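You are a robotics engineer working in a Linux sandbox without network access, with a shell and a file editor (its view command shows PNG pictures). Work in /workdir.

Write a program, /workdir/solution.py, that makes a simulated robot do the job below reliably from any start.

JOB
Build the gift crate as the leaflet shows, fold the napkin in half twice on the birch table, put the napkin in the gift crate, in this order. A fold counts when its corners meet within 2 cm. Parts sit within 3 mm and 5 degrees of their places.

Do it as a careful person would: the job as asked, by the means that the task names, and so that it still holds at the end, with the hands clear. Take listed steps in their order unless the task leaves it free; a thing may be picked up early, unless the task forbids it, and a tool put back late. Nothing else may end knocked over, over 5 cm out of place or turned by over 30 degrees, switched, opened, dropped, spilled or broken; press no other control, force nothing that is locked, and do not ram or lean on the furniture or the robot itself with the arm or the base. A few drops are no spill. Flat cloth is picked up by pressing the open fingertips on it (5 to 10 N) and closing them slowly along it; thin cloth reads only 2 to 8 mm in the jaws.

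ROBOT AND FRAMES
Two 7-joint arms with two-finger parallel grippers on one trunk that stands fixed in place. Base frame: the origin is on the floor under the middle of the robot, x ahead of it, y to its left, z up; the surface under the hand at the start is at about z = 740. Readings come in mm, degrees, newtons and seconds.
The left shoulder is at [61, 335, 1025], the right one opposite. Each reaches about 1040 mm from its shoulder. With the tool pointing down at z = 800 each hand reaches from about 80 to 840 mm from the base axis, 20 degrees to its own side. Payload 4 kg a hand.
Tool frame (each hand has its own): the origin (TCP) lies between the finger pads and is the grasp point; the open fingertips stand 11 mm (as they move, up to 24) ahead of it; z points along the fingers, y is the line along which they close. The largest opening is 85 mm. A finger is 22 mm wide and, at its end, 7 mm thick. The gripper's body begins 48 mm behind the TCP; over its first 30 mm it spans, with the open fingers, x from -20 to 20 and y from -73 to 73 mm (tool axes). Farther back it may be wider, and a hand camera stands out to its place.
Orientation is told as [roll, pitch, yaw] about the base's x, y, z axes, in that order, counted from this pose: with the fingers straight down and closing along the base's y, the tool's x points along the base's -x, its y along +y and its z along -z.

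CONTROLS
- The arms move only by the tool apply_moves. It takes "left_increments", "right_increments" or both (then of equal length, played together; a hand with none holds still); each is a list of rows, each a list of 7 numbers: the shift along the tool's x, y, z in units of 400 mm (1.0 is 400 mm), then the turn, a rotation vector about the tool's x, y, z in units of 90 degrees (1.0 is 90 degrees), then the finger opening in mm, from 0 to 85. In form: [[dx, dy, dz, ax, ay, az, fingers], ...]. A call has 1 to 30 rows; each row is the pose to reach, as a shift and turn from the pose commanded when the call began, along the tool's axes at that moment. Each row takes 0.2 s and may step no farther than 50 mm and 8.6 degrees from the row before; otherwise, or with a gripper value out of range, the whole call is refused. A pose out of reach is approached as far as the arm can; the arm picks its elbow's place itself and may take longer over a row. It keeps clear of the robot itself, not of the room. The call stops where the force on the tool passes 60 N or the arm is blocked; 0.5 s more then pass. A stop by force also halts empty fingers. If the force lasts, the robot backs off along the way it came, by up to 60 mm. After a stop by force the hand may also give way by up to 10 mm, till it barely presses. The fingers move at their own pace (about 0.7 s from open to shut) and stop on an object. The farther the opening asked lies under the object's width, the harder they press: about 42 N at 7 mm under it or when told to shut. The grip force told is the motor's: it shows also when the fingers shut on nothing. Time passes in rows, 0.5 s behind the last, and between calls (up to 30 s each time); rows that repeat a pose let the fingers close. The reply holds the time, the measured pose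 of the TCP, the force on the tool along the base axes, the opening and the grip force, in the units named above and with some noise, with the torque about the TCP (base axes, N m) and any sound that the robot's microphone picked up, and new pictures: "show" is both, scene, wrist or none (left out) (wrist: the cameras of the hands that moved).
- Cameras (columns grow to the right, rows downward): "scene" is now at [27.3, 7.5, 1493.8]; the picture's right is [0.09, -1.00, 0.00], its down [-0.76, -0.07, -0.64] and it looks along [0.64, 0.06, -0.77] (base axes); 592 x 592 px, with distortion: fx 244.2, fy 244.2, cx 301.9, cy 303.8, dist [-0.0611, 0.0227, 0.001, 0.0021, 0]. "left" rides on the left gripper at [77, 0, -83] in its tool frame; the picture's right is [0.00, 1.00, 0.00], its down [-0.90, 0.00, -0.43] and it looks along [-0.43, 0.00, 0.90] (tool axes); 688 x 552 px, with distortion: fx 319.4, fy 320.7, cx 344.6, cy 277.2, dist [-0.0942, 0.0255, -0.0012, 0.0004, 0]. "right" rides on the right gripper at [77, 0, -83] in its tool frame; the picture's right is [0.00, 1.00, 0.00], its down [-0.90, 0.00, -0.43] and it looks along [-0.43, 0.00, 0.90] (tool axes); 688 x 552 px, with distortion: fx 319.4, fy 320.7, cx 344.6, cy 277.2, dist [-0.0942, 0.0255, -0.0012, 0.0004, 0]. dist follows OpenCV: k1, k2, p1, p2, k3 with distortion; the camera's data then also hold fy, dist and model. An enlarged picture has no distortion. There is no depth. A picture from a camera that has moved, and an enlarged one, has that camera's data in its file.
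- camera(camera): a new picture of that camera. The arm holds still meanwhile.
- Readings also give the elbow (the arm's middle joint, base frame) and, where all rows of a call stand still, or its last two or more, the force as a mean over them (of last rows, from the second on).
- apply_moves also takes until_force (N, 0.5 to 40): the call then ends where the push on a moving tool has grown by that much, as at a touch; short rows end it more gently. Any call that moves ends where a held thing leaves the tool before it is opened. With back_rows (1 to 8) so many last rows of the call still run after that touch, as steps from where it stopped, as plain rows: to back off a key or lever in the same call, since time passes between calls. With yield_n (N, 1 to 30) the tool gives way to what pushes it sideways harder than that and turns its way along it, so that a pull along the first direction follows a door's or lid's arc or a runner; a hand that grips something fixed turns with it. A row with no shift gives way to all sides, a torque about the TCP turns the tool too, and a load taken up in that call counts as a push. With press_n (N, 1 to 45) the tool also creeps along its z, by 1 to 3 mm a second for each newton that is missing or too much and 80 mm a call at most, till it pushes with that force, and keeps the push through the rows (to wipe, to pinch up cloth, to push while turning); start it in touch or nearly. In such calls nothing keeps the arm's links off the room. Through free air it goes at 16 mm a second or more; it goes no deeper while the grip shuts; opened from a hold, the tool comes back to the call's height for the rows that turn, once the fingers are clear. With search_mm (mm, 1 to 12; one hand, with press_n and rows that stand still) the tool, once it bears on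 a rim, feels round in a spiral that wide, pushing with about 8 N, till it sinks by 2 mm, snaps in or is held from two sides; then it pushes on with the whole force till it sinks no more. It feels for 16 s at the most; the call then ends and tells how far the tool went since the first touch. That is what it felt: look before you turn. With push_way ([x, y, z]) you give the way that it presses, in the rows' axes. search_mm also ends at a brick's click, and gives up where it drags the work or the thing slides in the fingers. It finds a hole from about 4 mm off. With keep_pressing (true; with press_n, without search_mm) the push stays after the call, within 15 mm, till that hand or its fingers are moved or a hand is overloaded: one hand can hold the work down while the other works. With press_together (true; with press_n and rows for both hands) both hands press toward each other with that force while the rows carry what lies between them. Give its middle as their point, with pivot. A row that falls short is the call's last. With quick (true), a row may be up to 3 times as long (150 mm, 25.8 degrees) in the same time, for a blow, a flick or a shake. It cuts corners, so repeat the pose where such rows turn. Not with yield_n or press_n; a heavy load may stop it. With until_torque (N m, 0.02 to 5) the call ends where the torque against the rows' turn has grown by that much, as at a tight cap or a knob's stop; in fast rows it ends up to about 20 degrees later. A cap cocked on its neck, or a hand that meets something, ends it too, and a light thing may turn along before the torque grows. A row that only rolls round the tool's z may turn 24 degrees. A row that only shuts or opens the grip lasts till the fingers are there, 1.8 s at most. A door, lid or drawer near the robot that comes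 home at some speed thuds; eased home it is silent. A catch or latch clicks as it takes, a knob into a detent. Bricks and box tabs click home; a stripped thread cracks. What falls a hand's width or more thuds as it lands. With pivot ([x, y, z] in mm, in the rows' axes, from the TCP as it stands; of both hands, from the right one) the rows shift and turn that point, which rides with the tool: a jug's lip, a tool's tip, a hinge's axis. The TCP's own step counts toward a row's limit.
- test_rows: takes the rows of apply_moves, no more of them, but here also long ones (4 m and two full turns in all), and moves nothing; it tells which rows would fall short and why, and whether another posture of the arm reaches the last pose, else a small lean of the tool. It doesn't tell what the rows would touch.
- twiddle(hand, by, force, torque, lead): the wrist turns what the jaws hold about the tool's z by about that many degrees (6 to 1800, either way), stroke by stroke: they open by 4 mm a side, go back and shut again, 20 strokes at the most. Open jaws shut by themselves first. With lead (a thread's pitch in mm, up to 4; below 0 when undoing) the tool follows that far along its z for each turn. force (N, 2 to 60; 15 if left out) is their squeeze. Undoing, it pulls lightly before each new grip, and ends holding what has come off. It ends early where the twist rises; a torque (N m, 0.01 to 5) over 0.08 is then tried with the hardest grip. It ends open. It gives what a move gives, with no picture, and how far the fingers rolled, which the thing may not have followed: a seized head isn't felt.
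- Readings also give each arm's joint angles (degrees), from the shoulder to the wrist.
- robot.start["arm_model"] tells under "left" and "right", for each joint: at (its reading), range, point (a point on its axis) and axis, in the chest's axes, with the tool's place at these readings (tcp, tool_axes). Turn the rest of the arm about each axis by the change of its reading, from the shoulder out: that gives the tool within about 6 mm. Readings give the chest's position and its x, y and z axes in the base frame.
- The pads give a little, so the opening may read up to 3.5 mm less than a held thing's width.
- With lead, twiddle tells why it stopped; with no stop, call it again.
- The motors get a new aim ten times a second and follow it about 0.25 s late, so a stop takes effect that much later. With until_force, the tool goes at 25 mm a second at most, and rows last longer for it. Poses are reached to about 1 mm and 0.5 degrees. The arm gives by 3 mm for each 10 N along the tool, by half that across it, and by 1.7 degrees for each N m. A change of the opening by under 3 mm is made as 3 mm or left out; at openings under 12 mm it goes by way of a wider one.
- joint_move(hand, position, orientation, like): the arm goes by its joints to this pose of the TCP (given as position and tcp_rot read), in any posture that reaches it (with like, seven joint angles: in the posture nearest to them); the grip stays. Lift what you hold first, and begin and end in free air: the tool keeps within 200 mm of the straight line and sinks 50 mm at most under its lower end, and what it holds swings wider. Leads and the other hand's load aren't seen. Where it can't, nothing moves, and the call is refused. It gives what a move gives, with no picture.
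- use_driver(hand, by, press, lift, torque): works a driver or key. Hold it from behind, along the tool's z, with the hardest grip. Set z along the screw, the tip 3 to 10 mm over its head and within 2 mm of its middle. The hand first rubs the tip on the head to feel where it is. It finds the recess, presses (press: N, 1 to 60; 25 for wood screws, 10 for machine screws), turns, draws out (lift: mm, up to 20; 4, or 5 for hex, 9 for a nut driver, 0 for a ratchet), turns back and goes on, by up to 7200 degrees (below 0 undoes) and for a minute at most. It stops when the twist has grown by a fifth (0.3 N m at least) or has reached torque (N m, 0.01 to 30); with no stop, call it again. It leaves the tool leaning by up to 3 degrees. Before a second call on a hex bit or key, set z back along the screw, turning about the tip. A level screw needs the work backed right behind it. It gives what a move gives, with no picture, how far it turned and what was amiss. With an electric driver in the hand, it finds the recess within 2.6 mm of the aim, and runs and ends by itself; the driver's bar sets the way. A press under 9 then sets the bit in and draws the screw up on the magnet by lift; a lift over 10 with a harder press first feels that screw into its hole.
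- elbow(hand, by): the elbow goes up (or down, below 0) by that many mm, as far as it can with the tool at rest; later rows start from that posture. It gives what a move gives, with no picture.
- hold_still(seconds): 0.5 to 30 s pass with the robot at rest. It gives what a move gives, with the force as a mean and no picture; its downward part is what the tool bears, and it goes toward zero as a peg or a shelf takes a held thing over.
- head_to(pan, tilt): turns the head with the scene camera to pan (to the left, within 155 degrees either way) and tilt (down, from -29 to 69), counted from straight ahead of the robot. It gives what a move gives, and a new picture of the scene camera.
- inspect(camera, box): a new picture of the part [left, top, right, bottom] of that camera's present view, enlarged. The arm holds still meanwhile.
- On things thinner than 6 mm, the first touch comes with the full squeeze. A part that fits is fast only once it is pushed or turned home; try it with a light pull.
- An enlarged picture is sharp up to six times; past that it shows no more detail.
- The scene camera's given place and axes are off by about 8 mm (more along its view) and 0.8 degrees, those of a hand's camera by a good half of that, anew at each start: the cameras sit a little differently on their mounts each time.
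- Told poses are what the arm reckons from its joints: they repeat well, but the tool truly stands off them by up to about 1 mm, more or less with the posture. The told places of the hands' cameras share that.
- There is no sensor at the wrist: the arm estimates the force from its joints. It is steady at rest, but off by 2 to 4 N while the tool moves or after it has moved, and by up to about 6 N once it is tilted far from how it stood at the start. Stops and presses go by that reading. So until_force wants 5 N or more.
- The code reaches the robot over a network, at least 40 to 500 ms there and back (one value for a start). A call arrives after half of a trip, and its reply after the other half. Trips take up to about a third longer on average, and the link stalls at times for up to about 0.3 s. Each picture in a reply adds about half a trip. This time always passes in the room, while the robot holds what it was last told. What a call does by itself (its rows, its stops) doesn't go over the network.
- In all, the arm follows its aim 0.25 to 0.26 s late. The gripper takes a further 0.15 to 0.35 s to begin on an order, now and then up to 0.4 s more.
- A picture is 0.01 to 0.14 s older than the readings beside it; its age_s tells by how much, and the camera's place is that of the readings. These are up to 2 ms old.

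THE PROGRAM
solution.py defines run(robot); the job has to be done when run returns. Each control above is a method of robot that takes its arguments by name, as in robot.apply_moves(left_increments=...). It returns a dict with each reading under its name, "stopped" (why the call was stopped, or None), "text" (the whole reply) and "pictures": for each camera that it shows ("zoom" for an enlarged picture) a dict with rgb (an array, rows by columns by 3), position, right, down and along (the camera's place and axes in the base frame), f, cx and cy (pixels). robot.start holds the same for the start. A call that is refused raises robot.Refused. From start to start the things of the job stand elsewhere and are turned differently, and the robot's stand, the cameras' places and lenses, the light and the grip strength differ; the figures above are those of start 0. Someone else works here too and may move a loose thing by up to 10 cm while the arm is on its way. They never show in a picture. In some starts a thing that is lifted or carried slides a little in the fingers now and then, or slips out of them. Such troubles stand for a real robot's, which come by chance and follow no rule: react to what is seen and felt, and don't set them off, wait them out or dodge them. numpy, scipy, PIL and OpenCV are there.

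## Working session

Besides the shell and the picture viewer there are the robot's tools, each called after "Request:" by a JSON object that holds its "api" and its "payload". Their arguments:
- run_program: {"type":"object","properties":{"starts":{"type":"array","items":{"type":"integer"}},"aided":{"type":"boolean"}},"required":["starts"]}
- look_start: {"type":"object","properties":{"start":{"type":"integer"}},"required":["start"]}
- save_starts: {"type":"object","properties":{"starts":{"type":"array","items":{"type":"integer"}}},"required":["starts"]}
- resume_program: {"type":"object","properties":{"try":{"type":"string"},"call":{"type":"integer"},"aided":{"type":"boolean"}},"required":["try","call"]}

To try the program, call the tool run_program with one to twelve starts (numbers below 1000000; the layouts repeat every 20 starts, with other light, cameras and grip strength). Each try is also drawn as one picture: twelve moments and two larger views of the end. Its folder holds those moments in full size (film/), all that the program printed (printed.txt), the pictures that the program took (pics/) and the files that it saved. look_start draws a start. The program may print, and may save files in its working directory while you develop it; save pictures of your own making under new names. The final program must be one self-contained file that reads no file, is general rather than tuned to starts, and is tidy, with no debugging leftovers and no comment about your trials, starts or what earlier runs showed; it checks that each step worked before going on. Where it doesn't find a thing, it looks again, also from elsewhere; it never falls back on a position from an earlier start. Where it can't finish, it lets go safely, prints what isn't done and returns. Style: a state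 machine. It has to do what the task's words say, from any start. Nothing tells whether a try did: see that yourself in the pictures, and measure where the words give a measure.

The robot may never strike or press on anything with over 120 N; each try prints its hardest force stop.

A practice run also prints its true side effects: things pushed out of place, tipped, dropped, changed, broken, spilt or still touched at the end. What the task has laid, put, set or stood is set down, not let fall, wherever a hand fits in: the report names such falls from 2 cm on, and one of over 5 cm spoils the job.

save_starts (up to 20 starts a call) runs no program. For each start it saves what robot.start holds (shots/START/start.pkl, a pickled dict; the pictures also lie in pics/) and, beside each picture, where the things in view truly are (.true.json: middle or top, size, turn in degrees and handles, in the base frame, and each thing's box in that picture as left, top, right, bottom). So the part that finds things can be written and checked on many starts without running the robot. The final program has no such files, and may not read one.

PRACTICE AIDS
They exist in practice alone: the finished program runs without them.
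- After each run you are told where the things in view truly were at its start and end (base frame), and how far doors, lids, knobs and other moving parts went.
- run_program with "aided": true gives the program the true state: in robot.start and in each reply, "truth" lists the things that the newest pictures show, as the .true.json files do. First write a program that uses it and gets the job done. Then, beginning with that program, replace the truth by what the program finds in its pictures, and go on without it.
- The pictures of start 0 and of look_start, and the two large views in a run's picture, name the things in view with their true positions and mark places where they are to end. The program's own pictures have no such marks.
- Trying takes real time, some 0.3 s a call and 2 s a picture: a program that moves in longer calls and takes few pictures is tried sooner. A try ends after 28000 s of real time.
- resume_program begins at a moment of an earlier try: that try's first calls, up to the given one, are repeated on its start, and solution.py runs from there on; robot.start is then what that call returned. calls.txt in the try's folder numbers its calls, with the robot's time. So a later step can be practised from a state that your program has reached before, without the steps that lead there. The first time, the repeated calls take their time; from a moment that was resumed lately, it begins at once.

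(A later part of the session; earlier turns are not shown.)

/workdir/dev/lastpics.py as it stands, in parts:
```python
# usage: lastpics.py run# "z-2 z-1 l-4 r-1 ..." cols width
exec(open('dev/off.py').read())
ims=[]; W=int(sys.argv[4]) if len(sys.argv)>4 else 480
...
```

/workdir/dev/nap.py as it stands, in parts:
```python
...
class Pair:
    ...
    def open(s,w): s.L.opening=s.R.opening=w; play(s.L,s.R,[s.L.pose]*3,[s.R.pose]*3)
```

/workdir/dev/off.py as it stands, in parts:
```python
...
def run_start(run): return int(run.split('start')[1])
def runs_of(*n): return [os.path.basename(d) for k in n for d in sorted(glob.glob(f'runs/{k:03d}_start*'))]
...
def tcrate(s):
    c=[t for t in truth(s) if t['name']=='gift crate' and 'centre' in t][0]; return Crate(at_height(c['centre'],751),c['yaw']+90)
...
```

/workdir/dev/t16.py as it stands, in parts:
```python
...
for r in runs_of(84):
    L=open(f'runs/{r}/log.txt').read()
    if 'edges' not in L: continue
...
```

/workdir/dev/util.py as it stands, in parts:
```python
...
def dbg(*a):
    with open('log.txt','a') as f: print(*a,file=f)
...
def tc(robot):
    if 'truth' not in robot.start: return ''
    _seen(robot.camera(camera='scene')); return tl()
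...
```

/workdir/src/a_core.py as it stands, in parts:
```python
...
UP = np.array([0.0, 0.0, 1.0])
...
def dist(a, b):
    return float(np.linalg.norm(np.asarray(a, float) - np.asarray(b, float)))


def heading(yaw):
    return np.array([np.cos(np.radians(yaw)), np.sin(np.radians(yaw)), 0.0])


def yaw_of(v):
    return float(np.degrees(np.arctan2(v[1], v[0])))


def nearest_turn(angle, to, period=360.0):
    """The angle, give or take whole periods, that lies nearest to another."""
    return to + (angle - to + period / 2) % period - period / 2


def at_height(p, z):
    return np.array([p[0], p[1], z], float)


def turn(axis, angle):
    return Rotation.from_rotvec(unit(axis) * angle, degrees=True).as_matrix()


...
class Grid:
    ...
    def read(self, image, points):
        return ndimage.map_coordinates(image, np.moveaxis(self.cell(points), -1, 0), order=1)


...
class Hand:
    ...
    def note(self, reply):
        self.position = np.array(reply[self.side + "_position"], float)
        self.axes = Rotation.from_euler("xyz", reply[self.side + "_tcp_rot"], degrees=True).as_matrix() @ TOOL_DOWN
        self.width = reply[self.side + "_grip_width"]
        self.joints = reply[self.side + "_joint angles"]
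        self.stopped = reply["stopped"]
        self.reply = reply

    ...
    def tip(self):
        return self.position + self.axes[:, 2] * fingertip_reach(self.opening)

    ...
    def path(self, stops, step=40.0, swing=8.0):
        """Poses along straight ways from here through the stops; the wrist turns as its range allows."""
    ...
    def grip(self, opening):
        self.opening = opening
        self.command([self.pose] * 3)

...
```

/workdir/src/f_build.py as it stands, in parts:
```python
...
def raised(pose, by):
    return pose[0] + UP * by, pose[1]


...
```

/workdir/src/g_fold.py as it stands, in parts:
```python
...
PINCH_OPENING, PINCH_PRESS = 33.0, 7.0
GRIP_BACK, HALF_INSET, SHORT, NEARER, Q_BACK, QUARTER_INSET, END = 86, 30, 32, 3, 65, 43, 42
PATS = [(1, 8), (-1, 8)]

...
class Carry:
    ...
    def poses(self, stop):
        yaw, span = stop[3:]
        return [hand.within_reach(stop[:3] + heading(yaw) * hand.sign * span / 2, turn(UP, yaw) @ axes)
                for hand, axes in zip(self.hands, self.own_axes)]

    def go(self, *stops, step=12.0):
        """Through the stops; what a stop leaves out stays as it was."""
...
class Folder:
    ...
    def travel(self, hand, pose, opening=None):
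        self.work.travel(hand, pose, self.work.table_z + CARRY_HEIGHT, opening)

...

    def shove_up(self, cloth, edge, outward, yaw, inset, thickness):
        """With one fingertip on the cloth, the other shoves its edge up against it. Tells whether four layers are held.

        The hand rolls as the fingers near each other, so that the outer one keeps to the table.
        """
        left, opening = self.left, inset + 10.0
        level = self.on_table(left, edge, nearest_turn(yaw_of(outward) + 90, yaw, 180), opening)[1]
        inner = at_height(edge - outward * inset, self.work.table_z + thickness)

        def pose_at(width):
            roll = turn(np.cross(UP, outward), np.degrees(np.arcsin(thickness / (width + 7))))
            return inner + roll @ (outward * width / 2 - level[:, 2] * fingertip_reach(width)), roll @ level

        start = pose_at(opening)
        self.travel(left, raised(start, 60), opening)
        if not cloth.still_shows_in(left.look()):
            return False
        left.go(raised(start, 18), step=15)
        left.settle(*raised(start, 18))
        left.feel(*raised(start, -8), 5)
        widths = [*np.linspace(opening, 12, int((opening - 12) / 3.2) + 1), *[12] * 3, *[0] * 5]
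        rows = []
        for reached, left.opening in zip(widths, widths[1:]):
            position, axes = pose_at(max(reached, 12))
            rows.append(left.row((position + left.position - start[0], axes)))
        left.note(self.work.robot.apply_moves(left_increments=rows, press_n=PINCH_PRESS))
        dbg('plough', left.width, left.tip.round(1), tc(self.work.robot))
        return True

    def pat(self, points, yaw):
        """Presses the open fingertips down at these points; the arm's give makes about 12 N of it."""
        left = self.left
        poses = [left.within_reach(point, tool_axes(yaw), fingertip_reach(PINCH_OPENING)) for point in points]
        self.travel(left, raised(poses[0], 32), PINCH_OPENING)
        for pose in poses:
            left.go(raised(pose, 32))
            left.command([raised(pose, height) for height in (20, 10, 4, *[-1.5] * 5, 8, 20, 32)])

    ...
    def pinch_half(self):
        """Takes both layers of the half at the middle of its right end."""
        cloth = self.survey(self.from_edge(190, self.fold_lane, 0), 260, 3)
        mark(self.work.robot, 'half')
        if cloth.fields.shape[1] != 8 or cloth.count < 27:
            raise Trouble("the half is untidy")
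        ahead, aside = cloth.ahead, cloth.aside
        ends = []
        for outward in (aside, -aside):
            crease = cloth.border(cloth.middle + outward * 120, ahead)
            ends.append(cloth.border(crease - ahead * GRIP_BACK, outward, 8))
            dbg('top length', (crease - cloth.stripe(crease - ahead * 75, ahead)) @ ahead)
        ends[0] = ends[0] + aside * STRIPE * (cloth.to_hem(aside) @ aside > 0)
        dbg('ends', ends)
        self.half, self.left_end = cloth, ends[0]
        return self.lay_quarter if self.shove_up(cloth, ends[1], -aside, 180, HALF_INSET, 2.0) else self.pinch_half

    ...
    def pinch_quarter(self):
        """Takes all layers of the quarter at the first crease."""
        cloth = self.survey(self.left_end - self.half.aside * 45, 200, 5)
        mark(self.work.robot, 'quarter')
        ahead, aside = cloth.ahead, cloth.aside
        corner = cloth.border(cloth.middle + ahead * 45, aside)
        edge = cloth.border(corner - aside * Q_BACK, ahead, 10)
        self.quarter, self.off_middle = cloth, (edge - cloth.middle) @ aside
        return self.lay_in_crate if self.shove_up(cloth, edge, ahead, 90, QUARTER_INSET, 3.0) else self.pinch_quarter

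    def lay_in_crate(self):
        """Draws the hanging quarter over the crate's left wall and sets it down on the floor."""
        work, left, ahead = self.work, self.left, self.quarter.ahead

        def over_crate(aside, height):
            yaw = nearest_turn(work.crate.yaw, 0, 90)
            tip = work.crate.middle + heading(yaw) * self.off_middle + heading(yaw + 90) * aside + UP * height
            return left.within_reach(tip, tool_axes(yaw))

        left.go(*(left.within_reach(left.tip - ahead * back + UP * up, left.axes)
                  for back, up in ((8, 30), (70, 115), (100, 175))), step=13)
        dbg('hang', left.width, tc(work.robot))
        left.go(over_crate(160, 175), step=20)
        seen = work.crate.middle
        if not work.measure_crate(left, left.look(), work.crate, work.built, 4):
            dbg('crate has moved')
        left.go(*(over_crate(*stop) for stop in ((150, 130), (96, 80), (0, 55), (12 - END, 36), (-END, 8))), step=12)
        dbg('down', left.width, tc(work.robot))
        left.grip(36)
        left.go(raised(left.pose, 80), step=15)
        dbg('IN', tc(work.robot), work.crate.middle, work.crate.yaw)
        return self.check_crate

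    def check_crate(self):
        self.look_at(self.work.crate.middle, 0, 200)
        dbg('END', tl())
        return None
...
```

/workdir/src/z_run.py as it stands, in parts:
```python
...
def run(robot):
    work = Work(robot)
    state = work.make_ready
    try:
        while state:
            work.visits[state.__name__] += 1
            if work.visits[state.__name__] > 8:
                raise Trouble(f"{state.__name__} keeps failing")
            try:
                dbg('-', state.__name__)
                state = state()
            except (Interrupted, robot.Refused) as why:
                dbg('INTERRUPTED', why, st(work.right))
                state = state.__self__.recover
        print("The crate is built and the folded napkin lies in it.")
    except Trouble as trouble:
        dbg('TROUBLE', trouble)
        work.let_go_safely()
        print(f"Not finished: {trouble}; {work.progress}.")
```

Request:
{"api": "run_program", "payload": {"starts": [184,185,188,193,195,197,198,199,189,194,180,182], "aided": true}}

```text
start 184: the program ran to its end; ended at 334 s after 170 calls; force stops 0; side effects: none; picture: runs/111_start184/film.png
truly, at the start (base frame, mm): gift crate middle [381.0, -111.0, 770.0], turned -106.0 degrees; purple slat middle [248.0, -418.0, 752.0], turned -90.0 degrees; purple slat middle [284.0, -420.0, 752.0], turned -90.0 degrees; orange slat middle [461.0, -418.0, 752.0], turned -90.0 degrees; orange slat middle [497.0, -420.0, 752.0], turned -90.0 degrees; purple slat middle [319.0, -422.0, 752.0], turned -90.0 degrees; purple slat middle [355.0, -418.0, 752.0], turned -90.0 degrees; orange slat middle [532.0, -422.0, 752.0], turned -90.0 degrees; orange slat middle [673.0, -349.0, 749.0], turned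 -20.0 degrees; purple slat middle [390.0, -420.0, 752.0], turned -90.0 degrees; purple slat middle [426.0, -422.0, 752.0], turned -90.0 degrees; napkin middle [589.0, 286.0, 759.0], its own corners [[514.0, 380.0, 745.0], [508.0, 198.0, 756.0], [662.0, 189.0, 745.0], [674.0, 370.0, 745.0]], 30% lying open; birch table top [498.0, 0.0, 740.0], turned -90.0 degrees; gift crate top [381.0, -111.0, 751.0], turned -106.0 degrees; slat board middle [408.0, -420.0, 744.0], turned -90.0 degrees; crate leaflet middle [676.0, -49.0, 873.0], turned -89.0 degrees
truly, at the end (base frame, mm): gift crate middle [381.0, -111.0, 770.0], turned -106.0 degrees; purple slat middle [248.0, -418.0, 752.0], turned -90.0 degrees; purple slat middle [284.0, -420.0, 752.0], turned -90.0 degrees; orange slat middle [461.0, -418.0, 752.0], turned -90.0 degrees; orange slat middle [497.0, -420.0, 752.0], turned -90.0 degrees; purple slat middle [319.0, -422.0, 752.0], turned -90.0 degrees; purple slat middle [355.0, -418.0, 752.0], turned -90.0 degrees; orange slat middle [532.0, -422.0, 752.0], turned -90.0 degrees; orange slat middle [673.0, -349.0, 749.0], turned -20.0 degrees; purple slat middle [390.0, -420.0, 752.0], turned -90.0 degrees; purple slat middle [426.0, -422.0, 752.0], turned -90.0 degrees; napkin middle [380.0, -104.0, 758.0], its own corners [[484.0, -58.0, 757.0], [473.0, -45.0, 755.0], [455.0, -67.0, 757.0], [468.0, -57.0, 753.0]], 25% lying open; birch table top [498.0, 0.0, 740.0], turned -90.0 degrees; gift crate top [381.0, -111.0, 751.0], turned -106.0 degrees; slat board middle [408.0, -420.0, 744.0], turned -90.0 degrees; crate leaflet middle [676.0, -49.0, 873.0], turned -89.0 degrees

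start 185: the program ran to its end; ended at 318 s after 170 calls; force stops 0; side effects: none; picture: runs/111_start185/film.png
truly, at the start (base frame, mm): gift crate middle [404.0, -109.0, 770.0], turned -85.0 degrees; purple slat middle [240.0, -425.0, 752.0], turned -89.0 degrees; purple slat middle [276.0, -426.0, 752.0], turned -89.0 degrees; orange slat middle [453.0, -419.0, 752.0], turned -89.0 degrees; orange slat middle [514.0, -470.0, 752.0], turned -94.0 degrees; purple slat middle [312.0, -427.0, 752.0], turned -89.0 degrees; purple slat middle [347.0, -422.0, 752.0], turned -89.0 degrees; orange slat middle [696.0, -446.0, 744.0], turned -106.0 degrees; orange slat middle [560.0, -417.0, 752.0], turned -89.0 degrees; purple slat middle [382.0, -423.0, 752.0], turned -89.0 degrees; purple slat middle [418.0, -424.0, 752.0], turned -89.0 degrees; napkin middle [629.0, 319.0, 759.0], its own corners [[518.0, 365.0, 745.0], [600.0, 203.0, 756.0], [740.0, 269.0, 745.0], [662.0, 433.0, 745.0]], 30% lying open; birch table top [498.0, 0.0, 740.0], turned -90.0 degrees; gift crate top [404.0, -109.0, 751.0], turned -85.0 degrees; crate leaflet middle [654.0, -57.0, 873.0], turned -88.0 degrees; slat board middle [400.0, -423.0, 744.0], turned -89.0 degrees
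truly, at the end (base frame, mm): gift crate middle [404.0, -109.0, 770.0], turned -85.0 degrees; purple slat middle [240.0, -425.0, 752.0], turned -89.0 degrees; purple slat middle [276.0, -426.0, 752.0], turned -89.0 degrees; orange slat middle [453.0, -419.0, 752.0], turned -89.0 degrees; orange slat middle [514.0, -470.0, 752.0], turned -94.0 degrees; purple slat middle [312.0, -427.0, 752.0], turned -89.0 degrees; purple slat middle [347.0, -422.0, 752.0], turned -89.0 degrees; orange slat middle [696.0, -446.0, 744.0], turned -106.0 degrees; orange slat middle [560.0, -417.0, 752.0], turned -89.0 degrees; purple slat middle [382.0, -423.0, 752.0], turned -89.0 degrees; purple slat middle [418.0, -424.0, 752.0], turned -89.0 degrees; napkin middle [408.0, -110.0, 755.0], its own corners [[488.0, -30.0, 752.0], [484.0, -29.0, 755.0], [476.0, -43.0, 764.0], [479.0, -32.0, 752.0]], 26% lying open; birch table top [498.0, 0.0, 740.0], turned -90.0 degrees; gift crate top [404.0, -109.0, 751.0], turned -85.0 degrees; crate leaflet middle [654.0, -57.0, 873.0], turned -88.0 degrees; slat board middle [400.0, -423.0, 744.0], turned -89.0 degrees

start 188: the program ran to its end; ended at 287 s after 149 calls; force stops 0; side effects: none; picture: runs/111_start188/film.png
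truly, at the start (base frame, mm): gift crate middle [404.0, -46.0, 770.0], turned -92.0 degrees; purple slat middle [237.0, -272.0, 752.0], turned 94.0 degrees; purple slat middle [284.0, -320.0, 752.0], turned -90.0 degrees; orange slat middle [461.0, -318.0, 752.0], turned -90.0 degrees; orange slat middle [497.0, -320.0, 752.0], turned -90.0 degrees; purple slat middle [319.0, -322.0, 752.0], turned -90.0 degrees; purple slat middle [355.0, -318.0, 752.0], turned -90.0 degrees; orange slat middle [532.0, -322.0, 752.0], turned -90.0 degrees; orange slat middle [707.0, -320.0, 744.0], turned -62.0 degrees; purple slat middle [390.0, -320.0, 752.0], turned -90.0 degrees; purple slat middle [426.0, -322.0, 752.0], turned -90.0 degrees; napkin middle [657.0, 411.0, 759.0], its own corners [[565.0, 490.0, 745.0], [593.0, 310.0, 756.0], [746.0, 329.0, 745.0], [724.0, 509.0, 745.0]], 30% lying open; birch table top [498.0, 100.0, 740.0], turned -90.0 degrees; gift crate top [404.0, -46.0, 751.0], turned -92.0 degrees; crate leaflet middle [666.0, 60.0, 873.0], turned -91.0 degrees; slat board middle [408.0, -320.0, 744.0], turned -90.0 degrees
truly, at the end (base frame, mm): gift crate middle [404.0, -46.0, 770.0], turned -92.0 degrees; purple slat middle [237.0, -272.0, 752.0], turned 94.0 degrees; purple slat middle [284.0, -320.0, 752.0], turned -90.0 degrees; orange slat middle [461.0, -318.0, 752.0], turned -90.0 degrees; orange slat middle [497.0, -320.0, 752.0], turned -90.0 degrees; purple slat middle [319.0, -322.0, 752.0], turned -90.0 degrees; purple slat middle [355.0, -318.0, 752.0], turned -90.0 degrees; orange slat middle [532.0, -322.0, 752.0], turned -90.0 degrees; orange slat middle [707.0, -320.0, 744.0], turned -62.0 degrees; purple slat middle [390.0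, -320.0, 752.0], turned -90.0 degrees; purple slat middle [426.0, -322.0, 752.0], turned -90.0 degrees; napkin middle [409.0, -45.0, 756.0], its own corners [[503.0, 21.0, 752.0], [499.0, 22.0, 754.0], [488.0, 13.0, 760.0], [487.0, 23.0, 752.0]], 26% lying open; birch table top [498.0, 100.0, 740.0], turned -90.0 degrees; gift crate top [404.0, -46.0, 751.0], turned -92.0 degrees; crate leaflet middle [666.0, 60.0, 873.0], turned -91.0 degrees; slat board middle [408.0, -320.0, 744.0], turned -90.0 degrees

start 193: the program ran to its end; ended at 329 s after 165 calls; force stops 0; side effects: none; picture: runs/111_start193/film.png
truly, at the start (base frame, mm): gift crate middle [437.0, -53.0, 770.0], turned -92.0 degrees; purple slat middle [298.0, -445.0, 752.0], turned -91.0 degrees; purple slat middle [334.0, -370.0, 752.0], turned -90.0 degrees; orange slat middle [511.0, -368.0, 752.0], turned -90.0 degrees; orange slat middle [547.0, -370.0, 752.0], turned -90.0 degrees; purple slat middle [369.0, -372.0, 752.0], turned -90.0 degrees; purple slat middle [405.0, -368.0, 752.0], turned -90.0 degrees; orange slat middle [582.0, -372.0, 752.0], turned -90.0 degrees; orange slat middle [626.0, -350.0, 752.0], turned 93.0 degrees; purple slat middle [440.0, -370.0, 752.0], turned -90.0 degrees; purple slat middle [476.0, -372.0, 752.0], turned -90.0 degrees; napkin middle [700.0, 406.0, 759.0], its own corners [[664.0, 521.0, 745.0], [593.0, 354.0, 756.0], [733.0, 289.0, 745.0], [809.0, 453.0, 745.0]], 30% lying open; birch table top [548.0, 50.0, 740.0], turned -90.0 degrees; gift crate top [437.0, -53.0, 751.0], turned -92.0 degrees; slat board middle [458.0, -370.0, 744.0], turned -90.0 degrees; crate leaflet middle [714.0, 4.0, 873.0], turned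 -93.0 degrees
truly, at the end (base frame, mm): gift crate middle [437.0, -53.0, 770.0], turned -92.0 degrees; purple slat middle [298.0, -445.0, 752.0], turned -91.0 degrees; purple slat middle [334.0, -370.0, 752.0], turned -90.0 degrees; orange slat middle [511.0, -368.0, 752.0], turned -90.0 degrees; orange slat middle [547.0, -370.0, 752.0], turned -90.0 degrees; purple slat middle [369.0, -372.0, 752.0], turned -90.0 degrees; purple slat middle [405.0, -368.0, 752.0], turned -90.0 degrees; orange slat middle [582.0, -372.0, 752.0], turned -90.0 degrees; orange slat middle [626.0, -350.0, 752.0], turned 93.0 degrees; purple slat middle [440.0, -370.0, 752.0], turned -90.0 degrees; purple slat middle [476.0, -372.0, 752.0], turned -90.0 degrees; napkin middle [444.0, -28.0, 757.0], its own corners [[466.0, 77.0, 755.0], [492.0, 58.0, 757.0], [348.0, 52.0, 755.0], [507.0, 83.0, 752.0]], 33% lying open; birch table top [548.0, 50.0, 740.0], turned -90.0 degrees; gift crate top [437.0, -53.0, 751.0], turned -92.0 degrees; crate leaflet middle [714.0, 4.0, 873.0], turned -93.0 degrees; slat board middle [458.0, -370.0, 744.0], turned -90.0 degrees

start 195: the program ran to its end; ended at 324 s after 157 calls; force stops 0; side effects: none; picture: runs/111_start195/film.png
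truly, at the start (base frame, mm): gift crate middle [433.0, -24.0, 770.0], turned -86.0 degrees; purple slat middle [302.0, -312.0, 752.0], turned -93.0 degrees; purple slat middle [337.0, -316.0, 752.0], turned -93.0 degrees; orange slat middle [515.0, -322.0, 752.0], turned -93.0 degrees; orange slat middle [550.0, -326.0, 752.0], turned -93.0 degrees; purple slat middle [373.0, -320.0, 752.0], turned -93.0 degrees; purple slat middle [408.0, -317.0, 752.0], turned -93.0 degrees; orange slat middle [585.0, -330.0, 752.0], turned -93.0 degrees; orange slat middle [655.0, -403.0, 749.0], turned -78.0 degrees; purple slat middle [444.0, -321.0, 752.0], turned -93.0 degrees; purple slat middle [479.0, -325.0, 752.0], turned -93.0 degrees; napkin middle [700.0, 444.0, 759.0], its own corners [[596.0, 504.0, 745.0], [657.0, 332.0, 756.0], [804.0, 380.0, 745.0], [748.0, 552.0, 745.0]], 30% lying open; birch table top [548.0, 100.0, 740.0], turned -90.0 degrees; gift crate top [433.0, -24.0, 751.0], turned -86.0 degrees; slat board middle [461.0, -322.0, 744.0], turned -93.0 degrees; crate leaflet middle [726.0, 45.0, 873.0], turned -90.0 degrees
truly, at the end (base frame, mm): gift crate middle [433.0, -24.0, 770.0], turned -86.0 degrees; purple slat middle [302.0, -312.0, 752.0], turned -93.0 degrees; purple slat middle [337.0, -316.0, 752.0], turned -93.0 degrees; orange slat middle [515.0, -322.0, 752.0], turned -93.0 degrees; orange slat middle [550.0, -326.0, 752.0], turned -93.0 degrees; purple slat middle [373.0, -320.0, 752.0], turned -93.0 degrees; purple slat middle [408.0, -317.0, 752.0], turned -93.0 degrees; orange slat middle [585.0, -330.0, 752.0], turned -93.0 degrees; orange slat middle [655.0, -403.0, 749.0], turned -78.0 degrees; purple slat middle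 [444.0, -321.0, 752.0], turned -93.0 degrees; purple slat middle [479.0, -325.0, 752.0], turned -93.0 degrees; napkin middle [438.0, -22.0, 755.0], its own corners [[522.0, 56.0, 753.0], [524.0, 51.0, 755.0], [514.0, 38.0, 760.0], [511.0, 53.0, 752.0]], 25% lying open; birch table top [548.0, 100.0, 740.0], turned -90.0 degrees; gift crate top [433.0, -24.0, 751.0], turned -86.0 degrees; crate leaflet middle [726.0, 45.0, 873.0], turned -90.0 degrees; slat board middle [461.0, -322.0, 744.0], turned -93.0 degrees

start 197: the program ran to its end; ended at 337 s after 166 calls; force stops 0; side effects: none; picture: runs/111_start197/film.png
truly, at the start (base frame, mm): gift crate middle [406.0, -103.0, 770.0], turned -93.0 degrees; purple slat middle [252.0, -412.0, 752.0], turned -90.0 degrees; purple slat middle [287.0, -414.0, 752.0], turned -90.0 degrees; orange slat middle [465.0, -413.0, 752.0], turned -90.0 degrees; orange slat middle [500.0, -415.0, 752.0], turned -90.0 degrees; purple slat middle [323.0, -416.0, 752.0], turned -90.0 degrees; purple slat middle [358.0, -412.0, 752.0], turned -90.0 degrees; orange slat middle [536.0, -417.0, 752.0], turned -90.0 degrees; orange slat middle [571.0, -413.0, 752.0], turned -90.0 degrees; purple slat middle [394.0, -414.0, 752.0], turned -90.0 degrees; purple slat middle [429.0, -417.0, 752.0], turned -90.0 degrees; napkin middle [630.0, 402.0, 759.0], its own corners [[590.0, 515.0, 745.0], [524.0, 346.0, 756.0], [666.0, 286.0, 745.0], [737.0, 453.0, 745.0]], 30% lying open; birch table top [498.0, 0.0, 740.0], turned -90.0 degrees; gift crate top [406.0, -103.0, 751.0], turned -93.0 degrees; slat board middle [412.0, -414.0, 744.0], turned -90.0 degrees; crate leaflet middle [646.0, -44.0, 873.0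], turned -89.0 degrees
truly, at the end (base frame, mm): gift crate middle [406.0, -103.0, 770.0], turned -93.0 degrees; purple slat middle [252.0, -412.0, 752.0], turned -90.0 degrees; purple slat middle [287.0, -414.0, 752.0], turned -90.0 degrees; orange slat middle [465.0, -413.0, 752.0], turned -90.0 degrees; orange slat middle [500.0, -415.0, 752.0], turned -90.0 degrees; purple slat middle [323.0, -416.0, 752.0], turned -90.0 degrees; purple slat middle [358.0, -412.0, 752.0], turned -90.0 degrees; orange slat middle [536.0, -417.0, 752.0], turned -90.0 degrees; orange slat middle [571.0, -413.0, 752.0], turned -90.0 degrees; purple slat middle [394.0, -414.0, 752.0], turned -90.0 degrees; purple slat middle [429.0, -417.0, 752.0], turned -90.0 degrees; napkin middle [411.0, -95.0, 755.0], its own corners [[507.0, -25.0, 752.0], [501.0, -35.0, 753.0], [496.0, -51.0, 760.0], [479.0, -6.0, 753.0]], 28% lying open; birch table top [498.0, 0.0, 740.0], turned -90.0 degrees; gift crate top [406.0, -103.0, 751.0], turned -93.0 degrees; crate leaflet middle [646.0, -44.0, 873.0], turned -89.0 degrees; slat board middle [412.0, -414.0, 744.0], turned -90.0 degrees

start 198: the program ran to its end; ended at 293 s after 147 calls; force stops 0; side effects: none; picture: runs/111_start198/film.png
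truly, at the start (base frame, mm): gift crate middle [508.0, -194.0, 770.0], turned -94.0 degrees; purple slat middle [347.0, -391.0, 752.0], turned 92.0 degrees; purple slat middle [384.0, -470.0, 752.0], turned -90.0 degrees; orange slat middle [561.0, -468.0, 752.0], turned -90.0 degrees; orange slat middle [597.0, -470.0, 752.0], turned -90.0 degrees; purple slat middle [419.0, -472.0, 752.0], turned -90.0 degrees; purple slat middle [455.0, -468.0, 752.0], turned -90.0 degrees; orange slat middle [632.0, -472.0, 752.0], turned -90.0 degrees; orange slat middle [668.0, -468.0, 752.0], turned -90.0 degrees; purple slat middle [490.0, -470.0, 752.0], turned -90.0 degrees; purple slat middle [526.0, -472.0, 752.0], turned -90.0 degrees; napkin middle [756.0, 280.0, 759.0], its own corners [[660.0, 352.0, 745.0], [700.0, 174.0, 756.0], [851.0, 204.0, 745.0], [817.0, 382.0, 745.0]], 30% lying open; birch table top [598.0, -50.0, 740.0], turned -90.0 degrees; gift crate top [508.0, -194.0, 751.0], turned -94.0 degrees; slat board middle [508.0, -470.0, 744.0], turned -90.0 degrees; crate leaflet middle [766.0, -102.0, 873.0], turned -94.0 degrees
truly, at the end (base frame, mm): gift crate middle [508.0, -194.0, 770.0], turned -94.0 degrees; purple slat middle [347.0, -391.0, 752.0], turned 92.0 degrees; purple slat middle [384.0, -470.0, 752.0], turned -90.0 degrees; orange slat middle [561.0, -468.0, 752.0], turned -90.0 degrees; orange slat middle [597.0, -470.0, 752.0], turned -90.0 degrees; purple slat middle [419.0, -472.0, 752.0], turned -90.0 degrees; purple slat middle [455.0, -468.0, 752.0], turned -90.0 degrees; orange slat middle [632.0, -472.0, 752.0], turned -90.0 degrees; orange slat middle [668.0, -468.0, 752.0], turned -90.0 degrees; purple slat middle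 [490.0, -470.0, 752.0], turned -90.0 degrees; purple slat middle [526.0, -472.0, 752.0], turned -90.0 degrees; napkin middle [509.0, -196.0, 755.0], its own corners [[600.0, -129.0, 754.0], [602.0, -132.0, 754.0], [592.0, -143.0, 760.0], [587.0, -129.0, 752.0]], 25% lying open; birch table top [598.0, -50.0, 740.0], turned -90.0 degrees; gift crate top [508.0, -194.0, 751.0], turned -94.0 degrees; crate leaflet middle [766.0, -102.0, 873.0], turned -94.0 degrees; slat board middle [508.0, -470.0, 744.0], turned -90.0 degrees

start 199: the program ran to its end; ended at 336 s after 175 calls; force stops 0; side effects: none; picture: runs/111_start199/film.png
truly, at the start (base frame, mm): gift crate middle [451.0, -59.0, 770.0], turned -77.0 degrees; purple slat middle [298.0, -368.0, 752.0], turned -90.0 degrees; purple slat middle [334.0, -370.0, 752.0], turned -90.0 degrees; orange slat middle [511.0, -368.0, 752.0], turned -90.0 degrees; orange slat middle [547.0, -370.0, 752.0], turned -90.0 degrees; purple slat middle [369.0, -372.0, 752.0], turned -90.0 degrees; purple slat middle [405.0, -368.0, 752.0], turned -90.0 degrees; orange slat middle [739.0, -351.0, 744.0], turned 67.0 degrees; orange slat middle [602.0, -467.0, 752.0], turned 78.0 degrees; purple slat middle [440.0, -370.0, 752.0], turned -90.0 degrees; purple slat middle [476.0, -372.0, 752.0], turned -90.0 degrees; napkin middle [723.0, 342.0, 759.0], its own corners [[662.0, 445.0, 745.0], [630.0, 266.0, 756.0], [782.0, 235.0, 745.0], [818.0, 413.0, 745.0]], 30% lying open; birch table top [548.0, 50.0, 740.0], turned -90.0 degrees; gift crate top [451.0, -59.0, 751.0], turned -77.0 degrees; crate leaflet middle [713.0, -3.0, 873.0], turned -87.0 degrees; slat board middle [458.0, -370.0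, 744.0], turned -90.0 degrees
truly, at the end (base frame, mm): gift crate middle [451.0, -59.0, 770.0], turned -77.0 degrees; purple slat middle [298.0, -368.0, 752.0], turned -90.0 degrees; purple slat middle [334.0, -370.0, 752.0], turned -90.0 degrees; orange slat middle [511.0, -368.0, 752.0], turned -90.0 degrees; orange slat middle [547.0, -370.0, 752.0], turned -90.0 degrees; purple slat middle [369.0, -372.0, 752.0], turned -90.0 degrees; purple slat middle [405.0, -368.0, 752.0], turned -90.0 degrees; orange slat middle [739.0, -351.0, 744.0], turned 67.0 degrees; orange slat middle [602.0, -467.0, 752.0], turned 78.0 degrees; purple slat middle [440.0, -370.0, 752.0], turned -90.0 degrees; purple slat middle [476.0, -372.0, 752.0], turned -90.0 degrees; napkin middle [453.0, -52.0, 756.0], its own corners [[523.0, 25.0, 752.0], [535.0, 31.0, 752.0], [526.0, 26.0, 762.0], [482.0, -5.0, 752.0]], 25% lying open; birch table top [548.0, 50.0, 740.0], turned -90.0 degrees; gift crate top [451.0, -59.0, 751.0], turned -77.0 degrees; crate leaflet middle [713.0, -3.0, 873.0], turned -87.0 degrees; slat board middle [458.0, -370.0, 744.0], turned -90.0 degrees

start 189: the program ran to its end; ended at 337 s after 164 calls; force stops 0; side effects: none; picture: runs/111_start189/film.png
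truly, at the start (base frame, mm): gift crate middle [464.0, -178.0, 770.0], turned -96.0 degrees; purple slat middle [292.0, -474.0, 752.0], turned -88.0 degrees; purple slat middle [327.0, -475.0, 752.0], turned -88.0 degrees; orange slat middle [505.0, -467.0, 752.0], turned -88.0 degrees; orange slat middle [540.0, -468.0, 752.0], turned -88.0 degrees; purple slat middle [363.0, -476.0, 752.0], turned -88.0 degrees; purple slat middle [398.0, -470.0, 752.0], turned -88.0 degrees; orange slat middle [576.0, -469.0, 752.0], turned -88.0 degrees; orange slat middle [743.0, -466.0, 744.0], turned -65.0 degrees; purple slat middle [434.0, -471.0, 752.0], turned -88.0 degrees; purple slat middle [469.0, -472.0, 752.0], turned -88.0 degrees; napkin middle [674.0, 353.0, 759.0], its own corners [[627.0, 463.0, 745.0], [572.0, 290.0, 756.0], [717.0, 239.0, 745.0], [778.0, 410.0, 745.0]], 30% lying open; birch table top [548.0, -50.0, 740.0], turned -90.0 degrees; gift crate top [464.0, -178.0, 751.0], turned -96.0 degrees; slat board middle [451.0, -471.0, 744.0], turned -88.0 degrees; crate leaflet middle [718.0, -94.0, 873.0], turned -90.0 degrees
truly, at the end (base frame, mm): gift crate middle [464.0, -178.0, 770.0], turned -96.0 degrees; purple slat middle [292.0, -474.0, 752.0], turned -88.0 degrees; purple slat middle [327.0, -475.0, 752.0], turned -88.0 degrees; orange slat middle [505.0, -467.0, 752.0], turned -88.0 degrees; orange slat middle [540.0, -468.0, 752.0], turned -88.0 degrees; purple slat middle [363.0, -476.0, 752.0], turned -88.0 degrees; purple slat middle [398.0, -470.0, 752.0], turned -88.0 degrees; orange slat middle [576.0, -469.0, 752.0], turned -88.0 degrees; orange slat middle [743.0, -466.0, 744.0], turned -65.0 degrees; purple slat middle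 [434.0, -471.0, 752.0], turned -88.0 degrees; purple slat middle [469.0, -472.0, 752.0], turned -88.0 degrees; napkin middle [464.0, -179.0, 756.0], its own corners [[556.0, -110.0, 752.0], [558.0, -116.0, 753.0], [537.0, -118.0, 761.0], [538.0, -107.0, 752.0]], 26% lying open; birch table top [548.0, -50.0, 740.0], turned -90.0 degrees; gift crate top [464.0, -178.0, 751.0], turned -96.0 degrees; crate leaflet middle [718.0, -94.0, 873.0], turned -90.0 degrees; slat board middle [451.0, -471.0, 744.0], turned -88.0 degrees

start 194: the program ran to its end; ended at 370 s after 173 calls; force stops 0; side effects: none; picture: runs/111_start194/film.png
truly, at the start (base frame, mm): gift crate middle [502.0, -185.0, 770.0], turned -80.0 degrees; purple slat middle [348.0, -468.0, 752.0], turned -90.0 degrees; purple slat middle [384.0, -470.0, 752.0], turned -90.0 degrees; orange slat middle [561.0, -468.0, 752.0], turned -90.0 degrees; orange slat middle [597.0, -470.0, 752.0], turned -90.0 degrees; purple slat middle [419.0, -472.0, 752.0], turned -90.0 degrees; purple slat middle [455.0, -468.0, 752.0], turned -90.0 degrees; orange slat middle [733.0, -479.0, 744.0], turned -98.0 degrees; orange slat middle [668.0, -468.0, 752.0], turned -90.0 degrees; purple slat middle [490.0, -470.0, 752.0], turned -90.0 degrees; purple slat middle [526.0, -472.0, 752.0], turned -90.0 degrees; napkin middle [757.0, 267.0, 759.0], its own corners [[659.0, 336.0, 745.0], [704.0, 160.0, 756.0], [855.0, 194.0, 745.0], [815.0, 371.0, 745.0]], 30% lying open; birch table top [598.0, -50.0, 740.0], turned -90.0 degrees; gift crate top [502.0, -185.0, 751.0], turned -80.0 degrees; slat board middle [508.0, -470.0, 744.0], turned -90.0 degrees; crate leaflet middle [766.0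, -105.0, 873.0], turned -91.0 degrees
truly, at the end (base frame, mm): gift crate middle [502.0, -185.0, 770.0], turned -80.0 degrees; purple slat middle [348.0, -468.0, 752.0], turned -90.0 degrees; purple slat middle [384.0, -470.0, 752.0], turned -90.0 degrees; orange slat middle [561.0, -468.0, 752.0], turned -90.0 degrees; orange slat middle [597.0, -470.0, 752.0], turned -90.0 degrees; purple slat middle [419.0, -472.0, 752.0], turned -90.0 degrees; purple slat middle [455.0, -468.0, 752.0], turned -90.0 degrees; orange slat middle [733.0, -479.0, 744.0], turned -98.0 degrees; orange slat middle [668.0, -468.0, 752.0], turned -90.0 degrees; purple slat middle [490.0, -470.0, 752.0], turned -90.0 degrees; purple slat middle [526.0, -472.0, 752.0], turned -90.0 degrees; napkin middle [509.0, -185.0, 755.0], its own corners [[582.0, -98.0, 753.0], [586.0, -104.0, 754.0], [582.0, -118.0, 755.0], [571.0, -102.0, 752.0]], 25% lying open; birch table top [598.0, -50.0, 740.0], turned -90.0 degrees; gift crate top [502.0, -185.0, 751.0], turned -80.0 degrees; crate leaflet middle [766.0, -105.0, 873.0], turned -91.0 degrees; slat board middle [508.0, -470.0, 744.0], turned -90.0 degrees

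start 180: the program ran to its end; ended at 333 s after 151 calls; force stops 0; side effects: none; picture: runs/111_start180/film.png
truly, at the start (base frame, mm): gift crate middle [453.0, -53.0, 770.0], turned -102.0 degrees; purple slat middle [298.0, -368.0, 752.0], turned -90.0 degrees; purple slat middle [334.0, -370.0, 752.0], turned -90.0 degrees; orange slat middle [511.0, -368.0, 752.0], turned -90.0 degrees; orange slat middle [547.0, -370.0, 752.0], turned -90.0 degrees; purple slat middle [369.0, -372.0, 752.0], turned -90.0 degrees; purple slat middle [405.0, -368.0, 752.0], turned -90.0 degrees; orange slat middle [582.0, -372.0, 752.0], turned -90.0 degrees; orange slat middle [780.0, -375.0, 744.0], turned -71.0 degrees; purple slat middle [440.0, -370.0, 752.0], turned -90.0 degrees; purple slat middle [476.0, -372.0, 752.0], turned -90.0 degrees; napkin middle [671.0, 378.0, 759.0], its own corners [[612.0, 483.0, 745.0], [576.0, 305.0, 756.0], [726.0, 270.0, 745.0], [768.0, 447.0, 745.0]], 30% lying open; birch table top [548.0, 50.0, 740.0], turned -90.0 degrees; gift crate top [453.0, -53.0, 751.0], turned -102.0 degrees; slat board middle [458.0, -370.0, 744.0], turned -90.0 degrees; crate leaflet middle [725.0, 7.0, 873.0], turned -91.0 degrees
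truly, at the end (base frame, mm): gift crate middle [453.0, -53.0, 770.0], turned -102.0 degrees; purple slat middle [298.0, -368.0, 752.0], turned -90.0 degrees; purple slat middle [334.0, -370.0, 752.0], turned -90.0 degrees; orange slat middle [511.0, -368.0, 752.0], turned -90.0 degrees; orange slat middle [547.0, -370.0, 752.0], turned -90.0 degrees; purple slat middle [369.0, -372.0, 752.0], turned -90.0 degrees; purple slat middle [405.0, -368.0, 752.0], turned -90.0 degrees; orange slat middle [582.0, -372.0, 752.0], turned -90.0 degrees; orange slat middle [780.0, -375.0, 744.0], turned -71.0 degrees; purple slat middle [440.0, -370.0, 752.0], turned -90.0 degrees; purple slat middle [476.0, -372.0, 752.0], turned -90.0 degrees; napkin middle [456.0, -51.0, 756.0], its own corners [[557.0, 2.0, 758.0], [556.0, -1.0, 758.0], [544.0, -8.0, 760.0], [545.0, 3.0, 752.0]], 26% lying open; birch table top [548.0, 50.0, 740.0], turned -90.0 degrees; gift crate top [453.0, -53.0, 751.0], turned -102.0 degrees; crate leaflet middle [725.0, 7.0, 873.0], turned -91.0 degrees; slat board middle [458.0, -370.0, 744.0], turned -90.0 degrees

start 182: the program ran to its end; ended at 332 s after 168 calls; force stops 0; side effects: none; picture: runs/111_start182/film.png
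truly, at the start (base frame, mm): gift crate middle [412.0, -24.0, 770.0], turned -102.0 degrees; purple slat middle [248.0, -318.0, 752.0], turned -90.0 degrees; purple slat middle [284.0, -320.0, 752.0], turned -90.0 degrees; orange slat middle [461.0, -318.0, 752.0], turned -90.0 degrees; orange slat middle [673.0, -325.0, 744.0], turned 87.0 degrees; purple slat middle [319.0, -322.0, 752.0], turned -90.0 degrees; purple slat middle [355.0, -318.0, 752.0], turned -90.0 degrees; orange slat middle [532.0, -322.0, 752.0], turned -90.0 degrees; orange slat middle [568.0, -318.0, 752.0], turned -90.0 degrees; purple slat middle [390.0, -320.0, 752.0], turned -90.0 degrees; purple slat middle [426.0, -322.0, 752.0], turned -90.0 degrees; napkin middle [661.0, 436.0, 759.0], its own corners [[597.0, 538.0, 745.0], [570.0, 358.0, 756.0], [722.0, 331.0, 745.0], [755.0, 509.0, 745.0]], 30% lying open; birch table top [498.0, 100.0, 740.0], turned -90.0 degrees; gift crate top [412.0, -24.0, 751.0], turned -102.0 degrees; slat board middle [408.0, -320.0, 744.0], turned -90.0 degrees; crate leaflet middle [676.0, 55.0, 873.0], turned -90.0 degrees
truly, at the end (base frame, mm): gift crate middle [412.0, -24.0, 770.0], turned -102.0 degrees; purple slat middle [248.0, -318.0, 752.0], turned -90.0 degrees; purple slat middle [284.0, -320.0, 752.0], turned -90.0 degrees; orange slat middle [461.0, -318.0, 752.0], turned -90.0 degrees; orange slat middle [673.0, -325.0, 744.0], turned 87.0 degrees; purple slat middle [319.0, -322.0, 752.0], turned -90.0 degrees; purple slat middle [355.0, -318.0, 752.0], turned -90.0 degrees; orange slat middle [532.0, -322.0, 752.0], turned -90.0 degrees; orange slat middle [568.0, -318.0, 752.0], turned -90.0 degrees; purple slat middle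 [390.0, -320.0, 752.0], turned -90.0 degrees; purple slat middle [426.0, -322.0, 752.0], turned -90.0 degrees; napkin middle [414.0, -23.0, 755.0], its own corners [[515.0, 30.0, 752.0], [512.0, 30.0, 754.0], [499.0, 25.0, 759.0], [503.0, 34.0, 752.0]], 26% lying open; birch table top [498.0, 100.0, 740.0], turned -90.0 degrees; gift crate top [412.0, -24.0, 751.0], turned -102.0 degrees; crate leaflet middle [676.0, 55.0, 873.0], turned -90.0 degrees; slat board middle [408.0, -320.0, 744.0], turned -90.0 degrees
```

```bash
cd /workdir; bash dev/s2 111 "VAR|plough|QUARTER|patted|IN |TROUBLE|INTERR|int|top len|crate has" 120
```

```text
111_start180
VAR 0 {'PATS': [1,8]}
top length 69.49281907597229
top length 74.45449812767312
plough 4.8 [443.5 167.2 741] T[379,454,751|385,139|391,140|382,454] all=315
QUARTER T[378,456,747|378,461,749|384,449,757|382,455] all=17
patted 1 T[378,457,745|377,461,747|381,450,748|381,454] all=12
plough 4.4 [491.3 389.3 741.4] T[374,454,745|372,457,747|380,443,749|377,452] all=16
IN T[557,2,758|556,-1,758|544,-8,760|545,3,752] all=17 [453.9 -52.4 751] -11.766264033305367
111_start182
VAR 2 {'PATS': [-1,8,1,8]}
top length 69.99197360812754
top length 74.85001792713392
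plough 3.6 [390.3 196 741] T[324,488|329,170|338,170|326,485] all=318
QUARTER T[324,489|323,493|330,480,758|326,485] all=21
patted -1 T[324,489|323,493|329,478,758|326,485] all=22
patted 1 T[324,489|322,492|327,480,748|326,485] all=14
plough 4.8 [437.8 420.7 741.6] T[320,482|317,484|326,472,749|322,478] all=16
IN T[515,30,752|512,30,754|499,25,759|503,34,752] all=18 [411.4 -24.1 751] -12.077911988898212
111_start184
VAR 4 {'PATS': [1,8]}
top length 70.07938264399004
top length 77.05483826149114
plough 2.5 [387.4 104.1 741.3] T[315,397,747|341,84|343,77|316,393] all=321
QUARTER T[314,399,747|325,402,746|333,391,760|316,393] all=24
patted 1 T[315,401,746|327,410|333,396,750|317,395] all=19
plough 2.8 [433.6 323.7 748.5] T[315,404,745|326,412|335,398,749|317,397] all=21
IN T[484,-58,757|473,-45,755|455,-67,757|468,-57,753] all=30 [ 380.4 -111.3 751] -15.92208801110179
111_start185
VAR 5 {'PATS': [-1,8,1,8]}
top length 68.94564859711606
top length 74.01362433057669
plough 4.7 [391.4 102.1 741.1] T[329,393|330,78|337,78|327,389] all=315
QUARTER T[329,394|327,393,747|332,379,757|327,390] all=22
patted -1 T[329,394|327,393,747|333,379,757|327,390] all=22
patted 1 T[329,394|326,393,745|330,381,751|327,390] all=16
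plough 3.9 [440.4 321 741.8] T[324,393|321,391,745|332,379,749|322,388] all=18
crate has moved
IN T[488,-30,752|484,-29,755|476,-43,764|479,-32,752] all=21 [ 404 -109 751] 5
111_start188
VAR 8 {'PATS': [1,8]}
top length 69.06854174326112
top length 73.8785235348509
plough 3.8 [390.6 155.8 740.5] T[326,448|330,130|340,128|326,445] all=320
QUARTER T[326,449|324,450,745|329,439,757|326,445] all=18
patted 1 T[325,450|323,450|326,440,747|326,444] all=11
plough 3.5 [436.7 378.7 741.1] T[320,447|317,446|328,437,748|321,441] all=15
IN T[503,21,752|499,22,754|488,13,760|487,23,752] all=19 [405 -43.8 751] -2.3116479555928446
111_start189
VAR 9 {'PATS': [1,8]}
top length 67.50488959626466
top length 74.21518120159257
plough 3.1 [444.1 104.8 740.8] T[382,392|386,77|392,81|380,392] all=315
QUARTER T[381,393|375,395|379,380,754|380,393] all=18
patted 1 T[382,393|374,394|377,380,750|380,393] all=16
plough 4 [486.6 318.4 741.4] T[370,385|365,385|377,374,749|369,384] all=17
crate has moved
IN T[556,-110,752|558,-116,753|537,-118,761|538,-107,752] all=23 [ 464 -178 751] -6
111_start193
VAR 13 {'PATS': [-1,8,1,8]}
top length 69.04381810314204
top length 74.94298911267825
plough 2 [435.5 144 741] T[375,439|379,125,763|385,121,759|374,435] all=319
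QUARTER T[375,442|413,351,745|317,252|374,435] all=199
patted -1 T[375,442|413,351,745|314,249|374,435] all=202
patted 1 T[375,442|413,351,745|314,249|374,435] all=202
plough 2.8 [496.7 317 742.2] T[378,442|416,350,745|318,247|377,435] all=204
IN T[466,77,755|492,58,757|348,52,755|507,83,752] all=162 [435.6 -54.1 751] -1.7273080388562616
111_start194
VAR 14 {'PATS': [-1,8,1,8]}
top length 69.87533183759669
top length 74.44881168898462
plough 2.8 [491.9 101.6 740.1] T[424,391|433,78,767|436,73|427,391] all=318
QUARTER T[424,391|421,393|424,386,749|427,391] all=10
patted -1 T[424,391|421,392|424,381,749|427,391] all=13
patted 1 T[424,391|421,391|423,381|427,390] all=10
plough 3.6 [534.4 324.2 740.7] T[416,386|415,387|425,378|419,386] all=13
IN T[582,-98,753|586,-104,754|582,-118,755|571,-102,752] all=20 [ 502.5 -183.5 751] 9.922088011101788
111_start195
VAR 15 {'PATS': [1,8]}
top length 70.5961106885448
top length 73.87697192310566
plough 3.6 [444.9 184.5 741.3] T[380,474|383,158|390,160|380,474] all=316
QUARTER T[380,475|374,478|380,462,757|380,474] all=22
patted 1 T[380,475|373,477|376,464,749|379,474] all=15
plough 4.3 [488.8 406.4 741.8] T[373,473|368,474|379,463,749|373,472] all=17
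IN T[522,56,753|524,51,755|514,38,760|511,53,752] all=21 [434.7 -22.3 751] 3.7273080388562607
111_start197
VAR 17 {'PATS': [-1,8,1,8]}
top length 67.05391854871405
top length 73.98551496073067
plough 4.9 [393.5 104.2 740.9] T[330,395|336,77|340,79|330,392] all=318
QUARTER T[330,396|327,393|332,379,755|330,392] all=21
patted -1 T[330,396|327,392|332,378,755|330,392] all=22
patted 1 T[329,395|326,392|330,380,749|329,391] all=17
plough 3.6 [438.1 317.9 741.5] T[312,390|317,387|332,380,748|312,386] all=23
IN T[507,-25,752|501,-35,753|496,-51,760|479,-6,753] all=49 [ 406.2 -101.4 751] -3.2726919611437393
111_start198
VAR 18 {'PATS': [1,8]}
top length 68.0260692447267
top length 74.04419964303935
plough 3.6 [494 101.8 740.9] T[425,391|434,75|437,78|425,389] all=316
QUARTER T[425,393|420,397|423,381,756|425,390] all=20
patted 1 T[425,392|419,397|421,382,749|425,389] all=16
plough 4 [534.6 328 741.6] T[415,390|414,394|426,384,749|415,386] all=17
IN T[600,-129,754|602,-132,754|592,-143,760|587,-129,752] all=17 [ 507.9 -194.4 751] -4.038955994449106
111_start199
VAR 19 {'PATS': [-1,8,1,8]}
top length 67.9850565397223
top length 76.0563357792885
plough 2.4 [436.7 153.5 741.3] T[368,444|385,128,754|400,129,754|365,441] all=317
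QUARTER T[370,455|365,470,747|374,456,761|367,446] all=25
patted -1 T[368,452|362,467,746|370,453,761|365,443] all=25
patted 1 T[367,452|361,467|369,456,755|364,443] all=24
plough 6.8 [477.1 367 744.8] T[371,455|366,471|371,462,752|369,446] all=25
IN T[523,25,752|535,31,752|526,26,762|482,-5,752] all=64 [450.2 -59.1 751] 13
```

```bash
cd /workdir; python3 - <<'F'
s=open('src/g_fold.py').read()
s=s.replace("def shove_up(self, cloth, edge, outward, yaw, inset, thickness):","def shove_up(self, cloth, edge, outward, yaw, inset, thickness, press):")
s=s.replace("widths = [*np.linspace(opening, 12, int((opening - 12) / 3.2) + 1), *[12] * 3, *[0] * 5]","widths = [*[opening] * 6, *np.linspace(opening, 12, int((opening - 12) / 3.2) + 1), *[12] * 3, *[0] * 5]")
s=s.replace("left.note(self.work.robot.apply_moves(left_increments=rows, press_n=PINCH_PRESS))","left.note(self.work.robot.apply_moves(left_increments=rows, press_n=press))")
s=s.replace('''        dbg('plough', left.width, left.tip.round(1), tc(self.work.robot))
        return True
''','''        dbg('plough', left.width, left.tip.round(1), tc(self.work.robot))
        if FOUR_LAYERS[0] < left.width < FOUR_LAYERS[1]:
            return True
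        left.grip(36)
        left.go(raised(left.pose, 40), step=12)
        along = np.cross(UP, outward)
        self.pat([at_height(edge - outward * 9 + along * k, self.work.table_z) for k in (45, 25, -35, -55)],
                 nearest_turn(yaw_of(outward), 135, 180))
        dbg('plough undone', tc(self.work.robot))
        return False
''')
s=s.replace("HALF_INSET, 2.0)","HALF_INSET, *HALF_PRESS)").replace("QUARTER_INSET, 3.0)","QUARTER_INSET, *QUARTER_PRESS)")
s=s.replace("= 86, 30, 32, 3, 65, 43, 42\nPATS = [(1, 8), (-1, 8)]","= 86, 30, 30, 6, 65, 43, 42\nPATS = [(1, 8)]\nFOUR_LAYERS = (2.65, 6.0)\nHALF_PRESS, QUARTER_PRESS = (2, 7), (3, 7)")
s=s.replace('''        dbg('IN', tc(work.robot), work.crate.middle, work.crate.yaw)
''','''        dbg('IN', tc(work.robot), work.crate.middle, work.crate.yaw)
        yaw = nearest_turn(work.crate.yaw, 0, 90)
        for spots in ([(self.off_middle, -50), (self.off_middle, -30)], [(72, -35), (72, 25), (72, 45)]):
            self.pat([work.crate.middle + heading(yaw) * a + heading(yaw + 90) * b for a, b in spots], yaw)
            dbg('IN', tc(work.robot), work.crate.middle, work.crate.yaw)
''')
s=s.replace("self.travel(left, raised(poses[0], 32), PINCH_OPENING)","self.work.travel(left, raised(poses[0], 32), min(left.position[2], poses[0][0][2] + 90), PINCH_OPENING)")
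open('src/g_fold.py','w').write(s)
F
cat > dev/uv.py <<'F'
# usage: uv.py run# ; corners relative to c3 as (u out, v hem, z)
exec(open('dev/off.py').read())
import ast
for r in runs_of(*map(int,sys.argv[1].split(','))):
    if not os.path.exists(f'runs/{r}/log.txt'): continue
    out=[]; n=0
    for l in open(f'runs/{r}/log.txt'):
        key=l.split()[0] if l.strip() else ''
        if key=='VAR': out.append(l.strip().replace("'","")); continue
        if key in('TROUBLE','INTERRUPTED','int'): out.append('\n   '+l.strip()[:110]); continue
        m=re.search(r'T(\[\[.*?\]\])',l)
        if not m or key not in ('plough','patted','IN','END','dressed')+tuple(sys.argv[2:]): continue
        C=np.array(ast.literal_eval(m.group(1)),float); al=max(dist(a,b) for a in C for b in C)
        lab=key[:3]+(' '+l.split()[1] if key=='plough' else '')
        if al>250:
            d=[C[0]-C[3],C[1]-C[2]]; out.append(f"\n   {lab} half "+' '.join(f'{x[0]:.0f},{x[1]:.0f},{x[2]:.0f}' for x in d)); continue
        yaw=-90+tcrate(run_start(r)).yaw if C[:,2].min()>750.5 and C[:,1].mean()<150 else 0
        yaw=nearest_turn(yaw,-90,90) if yaw else 0
        D=(C-C[3])@turn(UP,yaw); out.append(f"\n   {lab} "+' | '.join(f'{x[1]:.0f},{-x[0]:.0f},{x[2]:.0f}' for x in D[:3])+f'  ={al:.0f}')
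    print(r[4:],''.join(out).replace('-0,','0,'))
F
bash dev/var e59 "ORDER=[0,1,2,3,6,7,10,11,12,13,17,19]; VARS=[dict(HALF_PRESS=(1.5,12),QUARTER_PRESS=(2.3,14)),dict(HALF_PRESS=(1.2,7),QUARTER_PRESS=(2,9)),dict(HALF_PRESS=(2,16),QUARTER_PRESS=(3,20))]"
```

```text
(no output)
```

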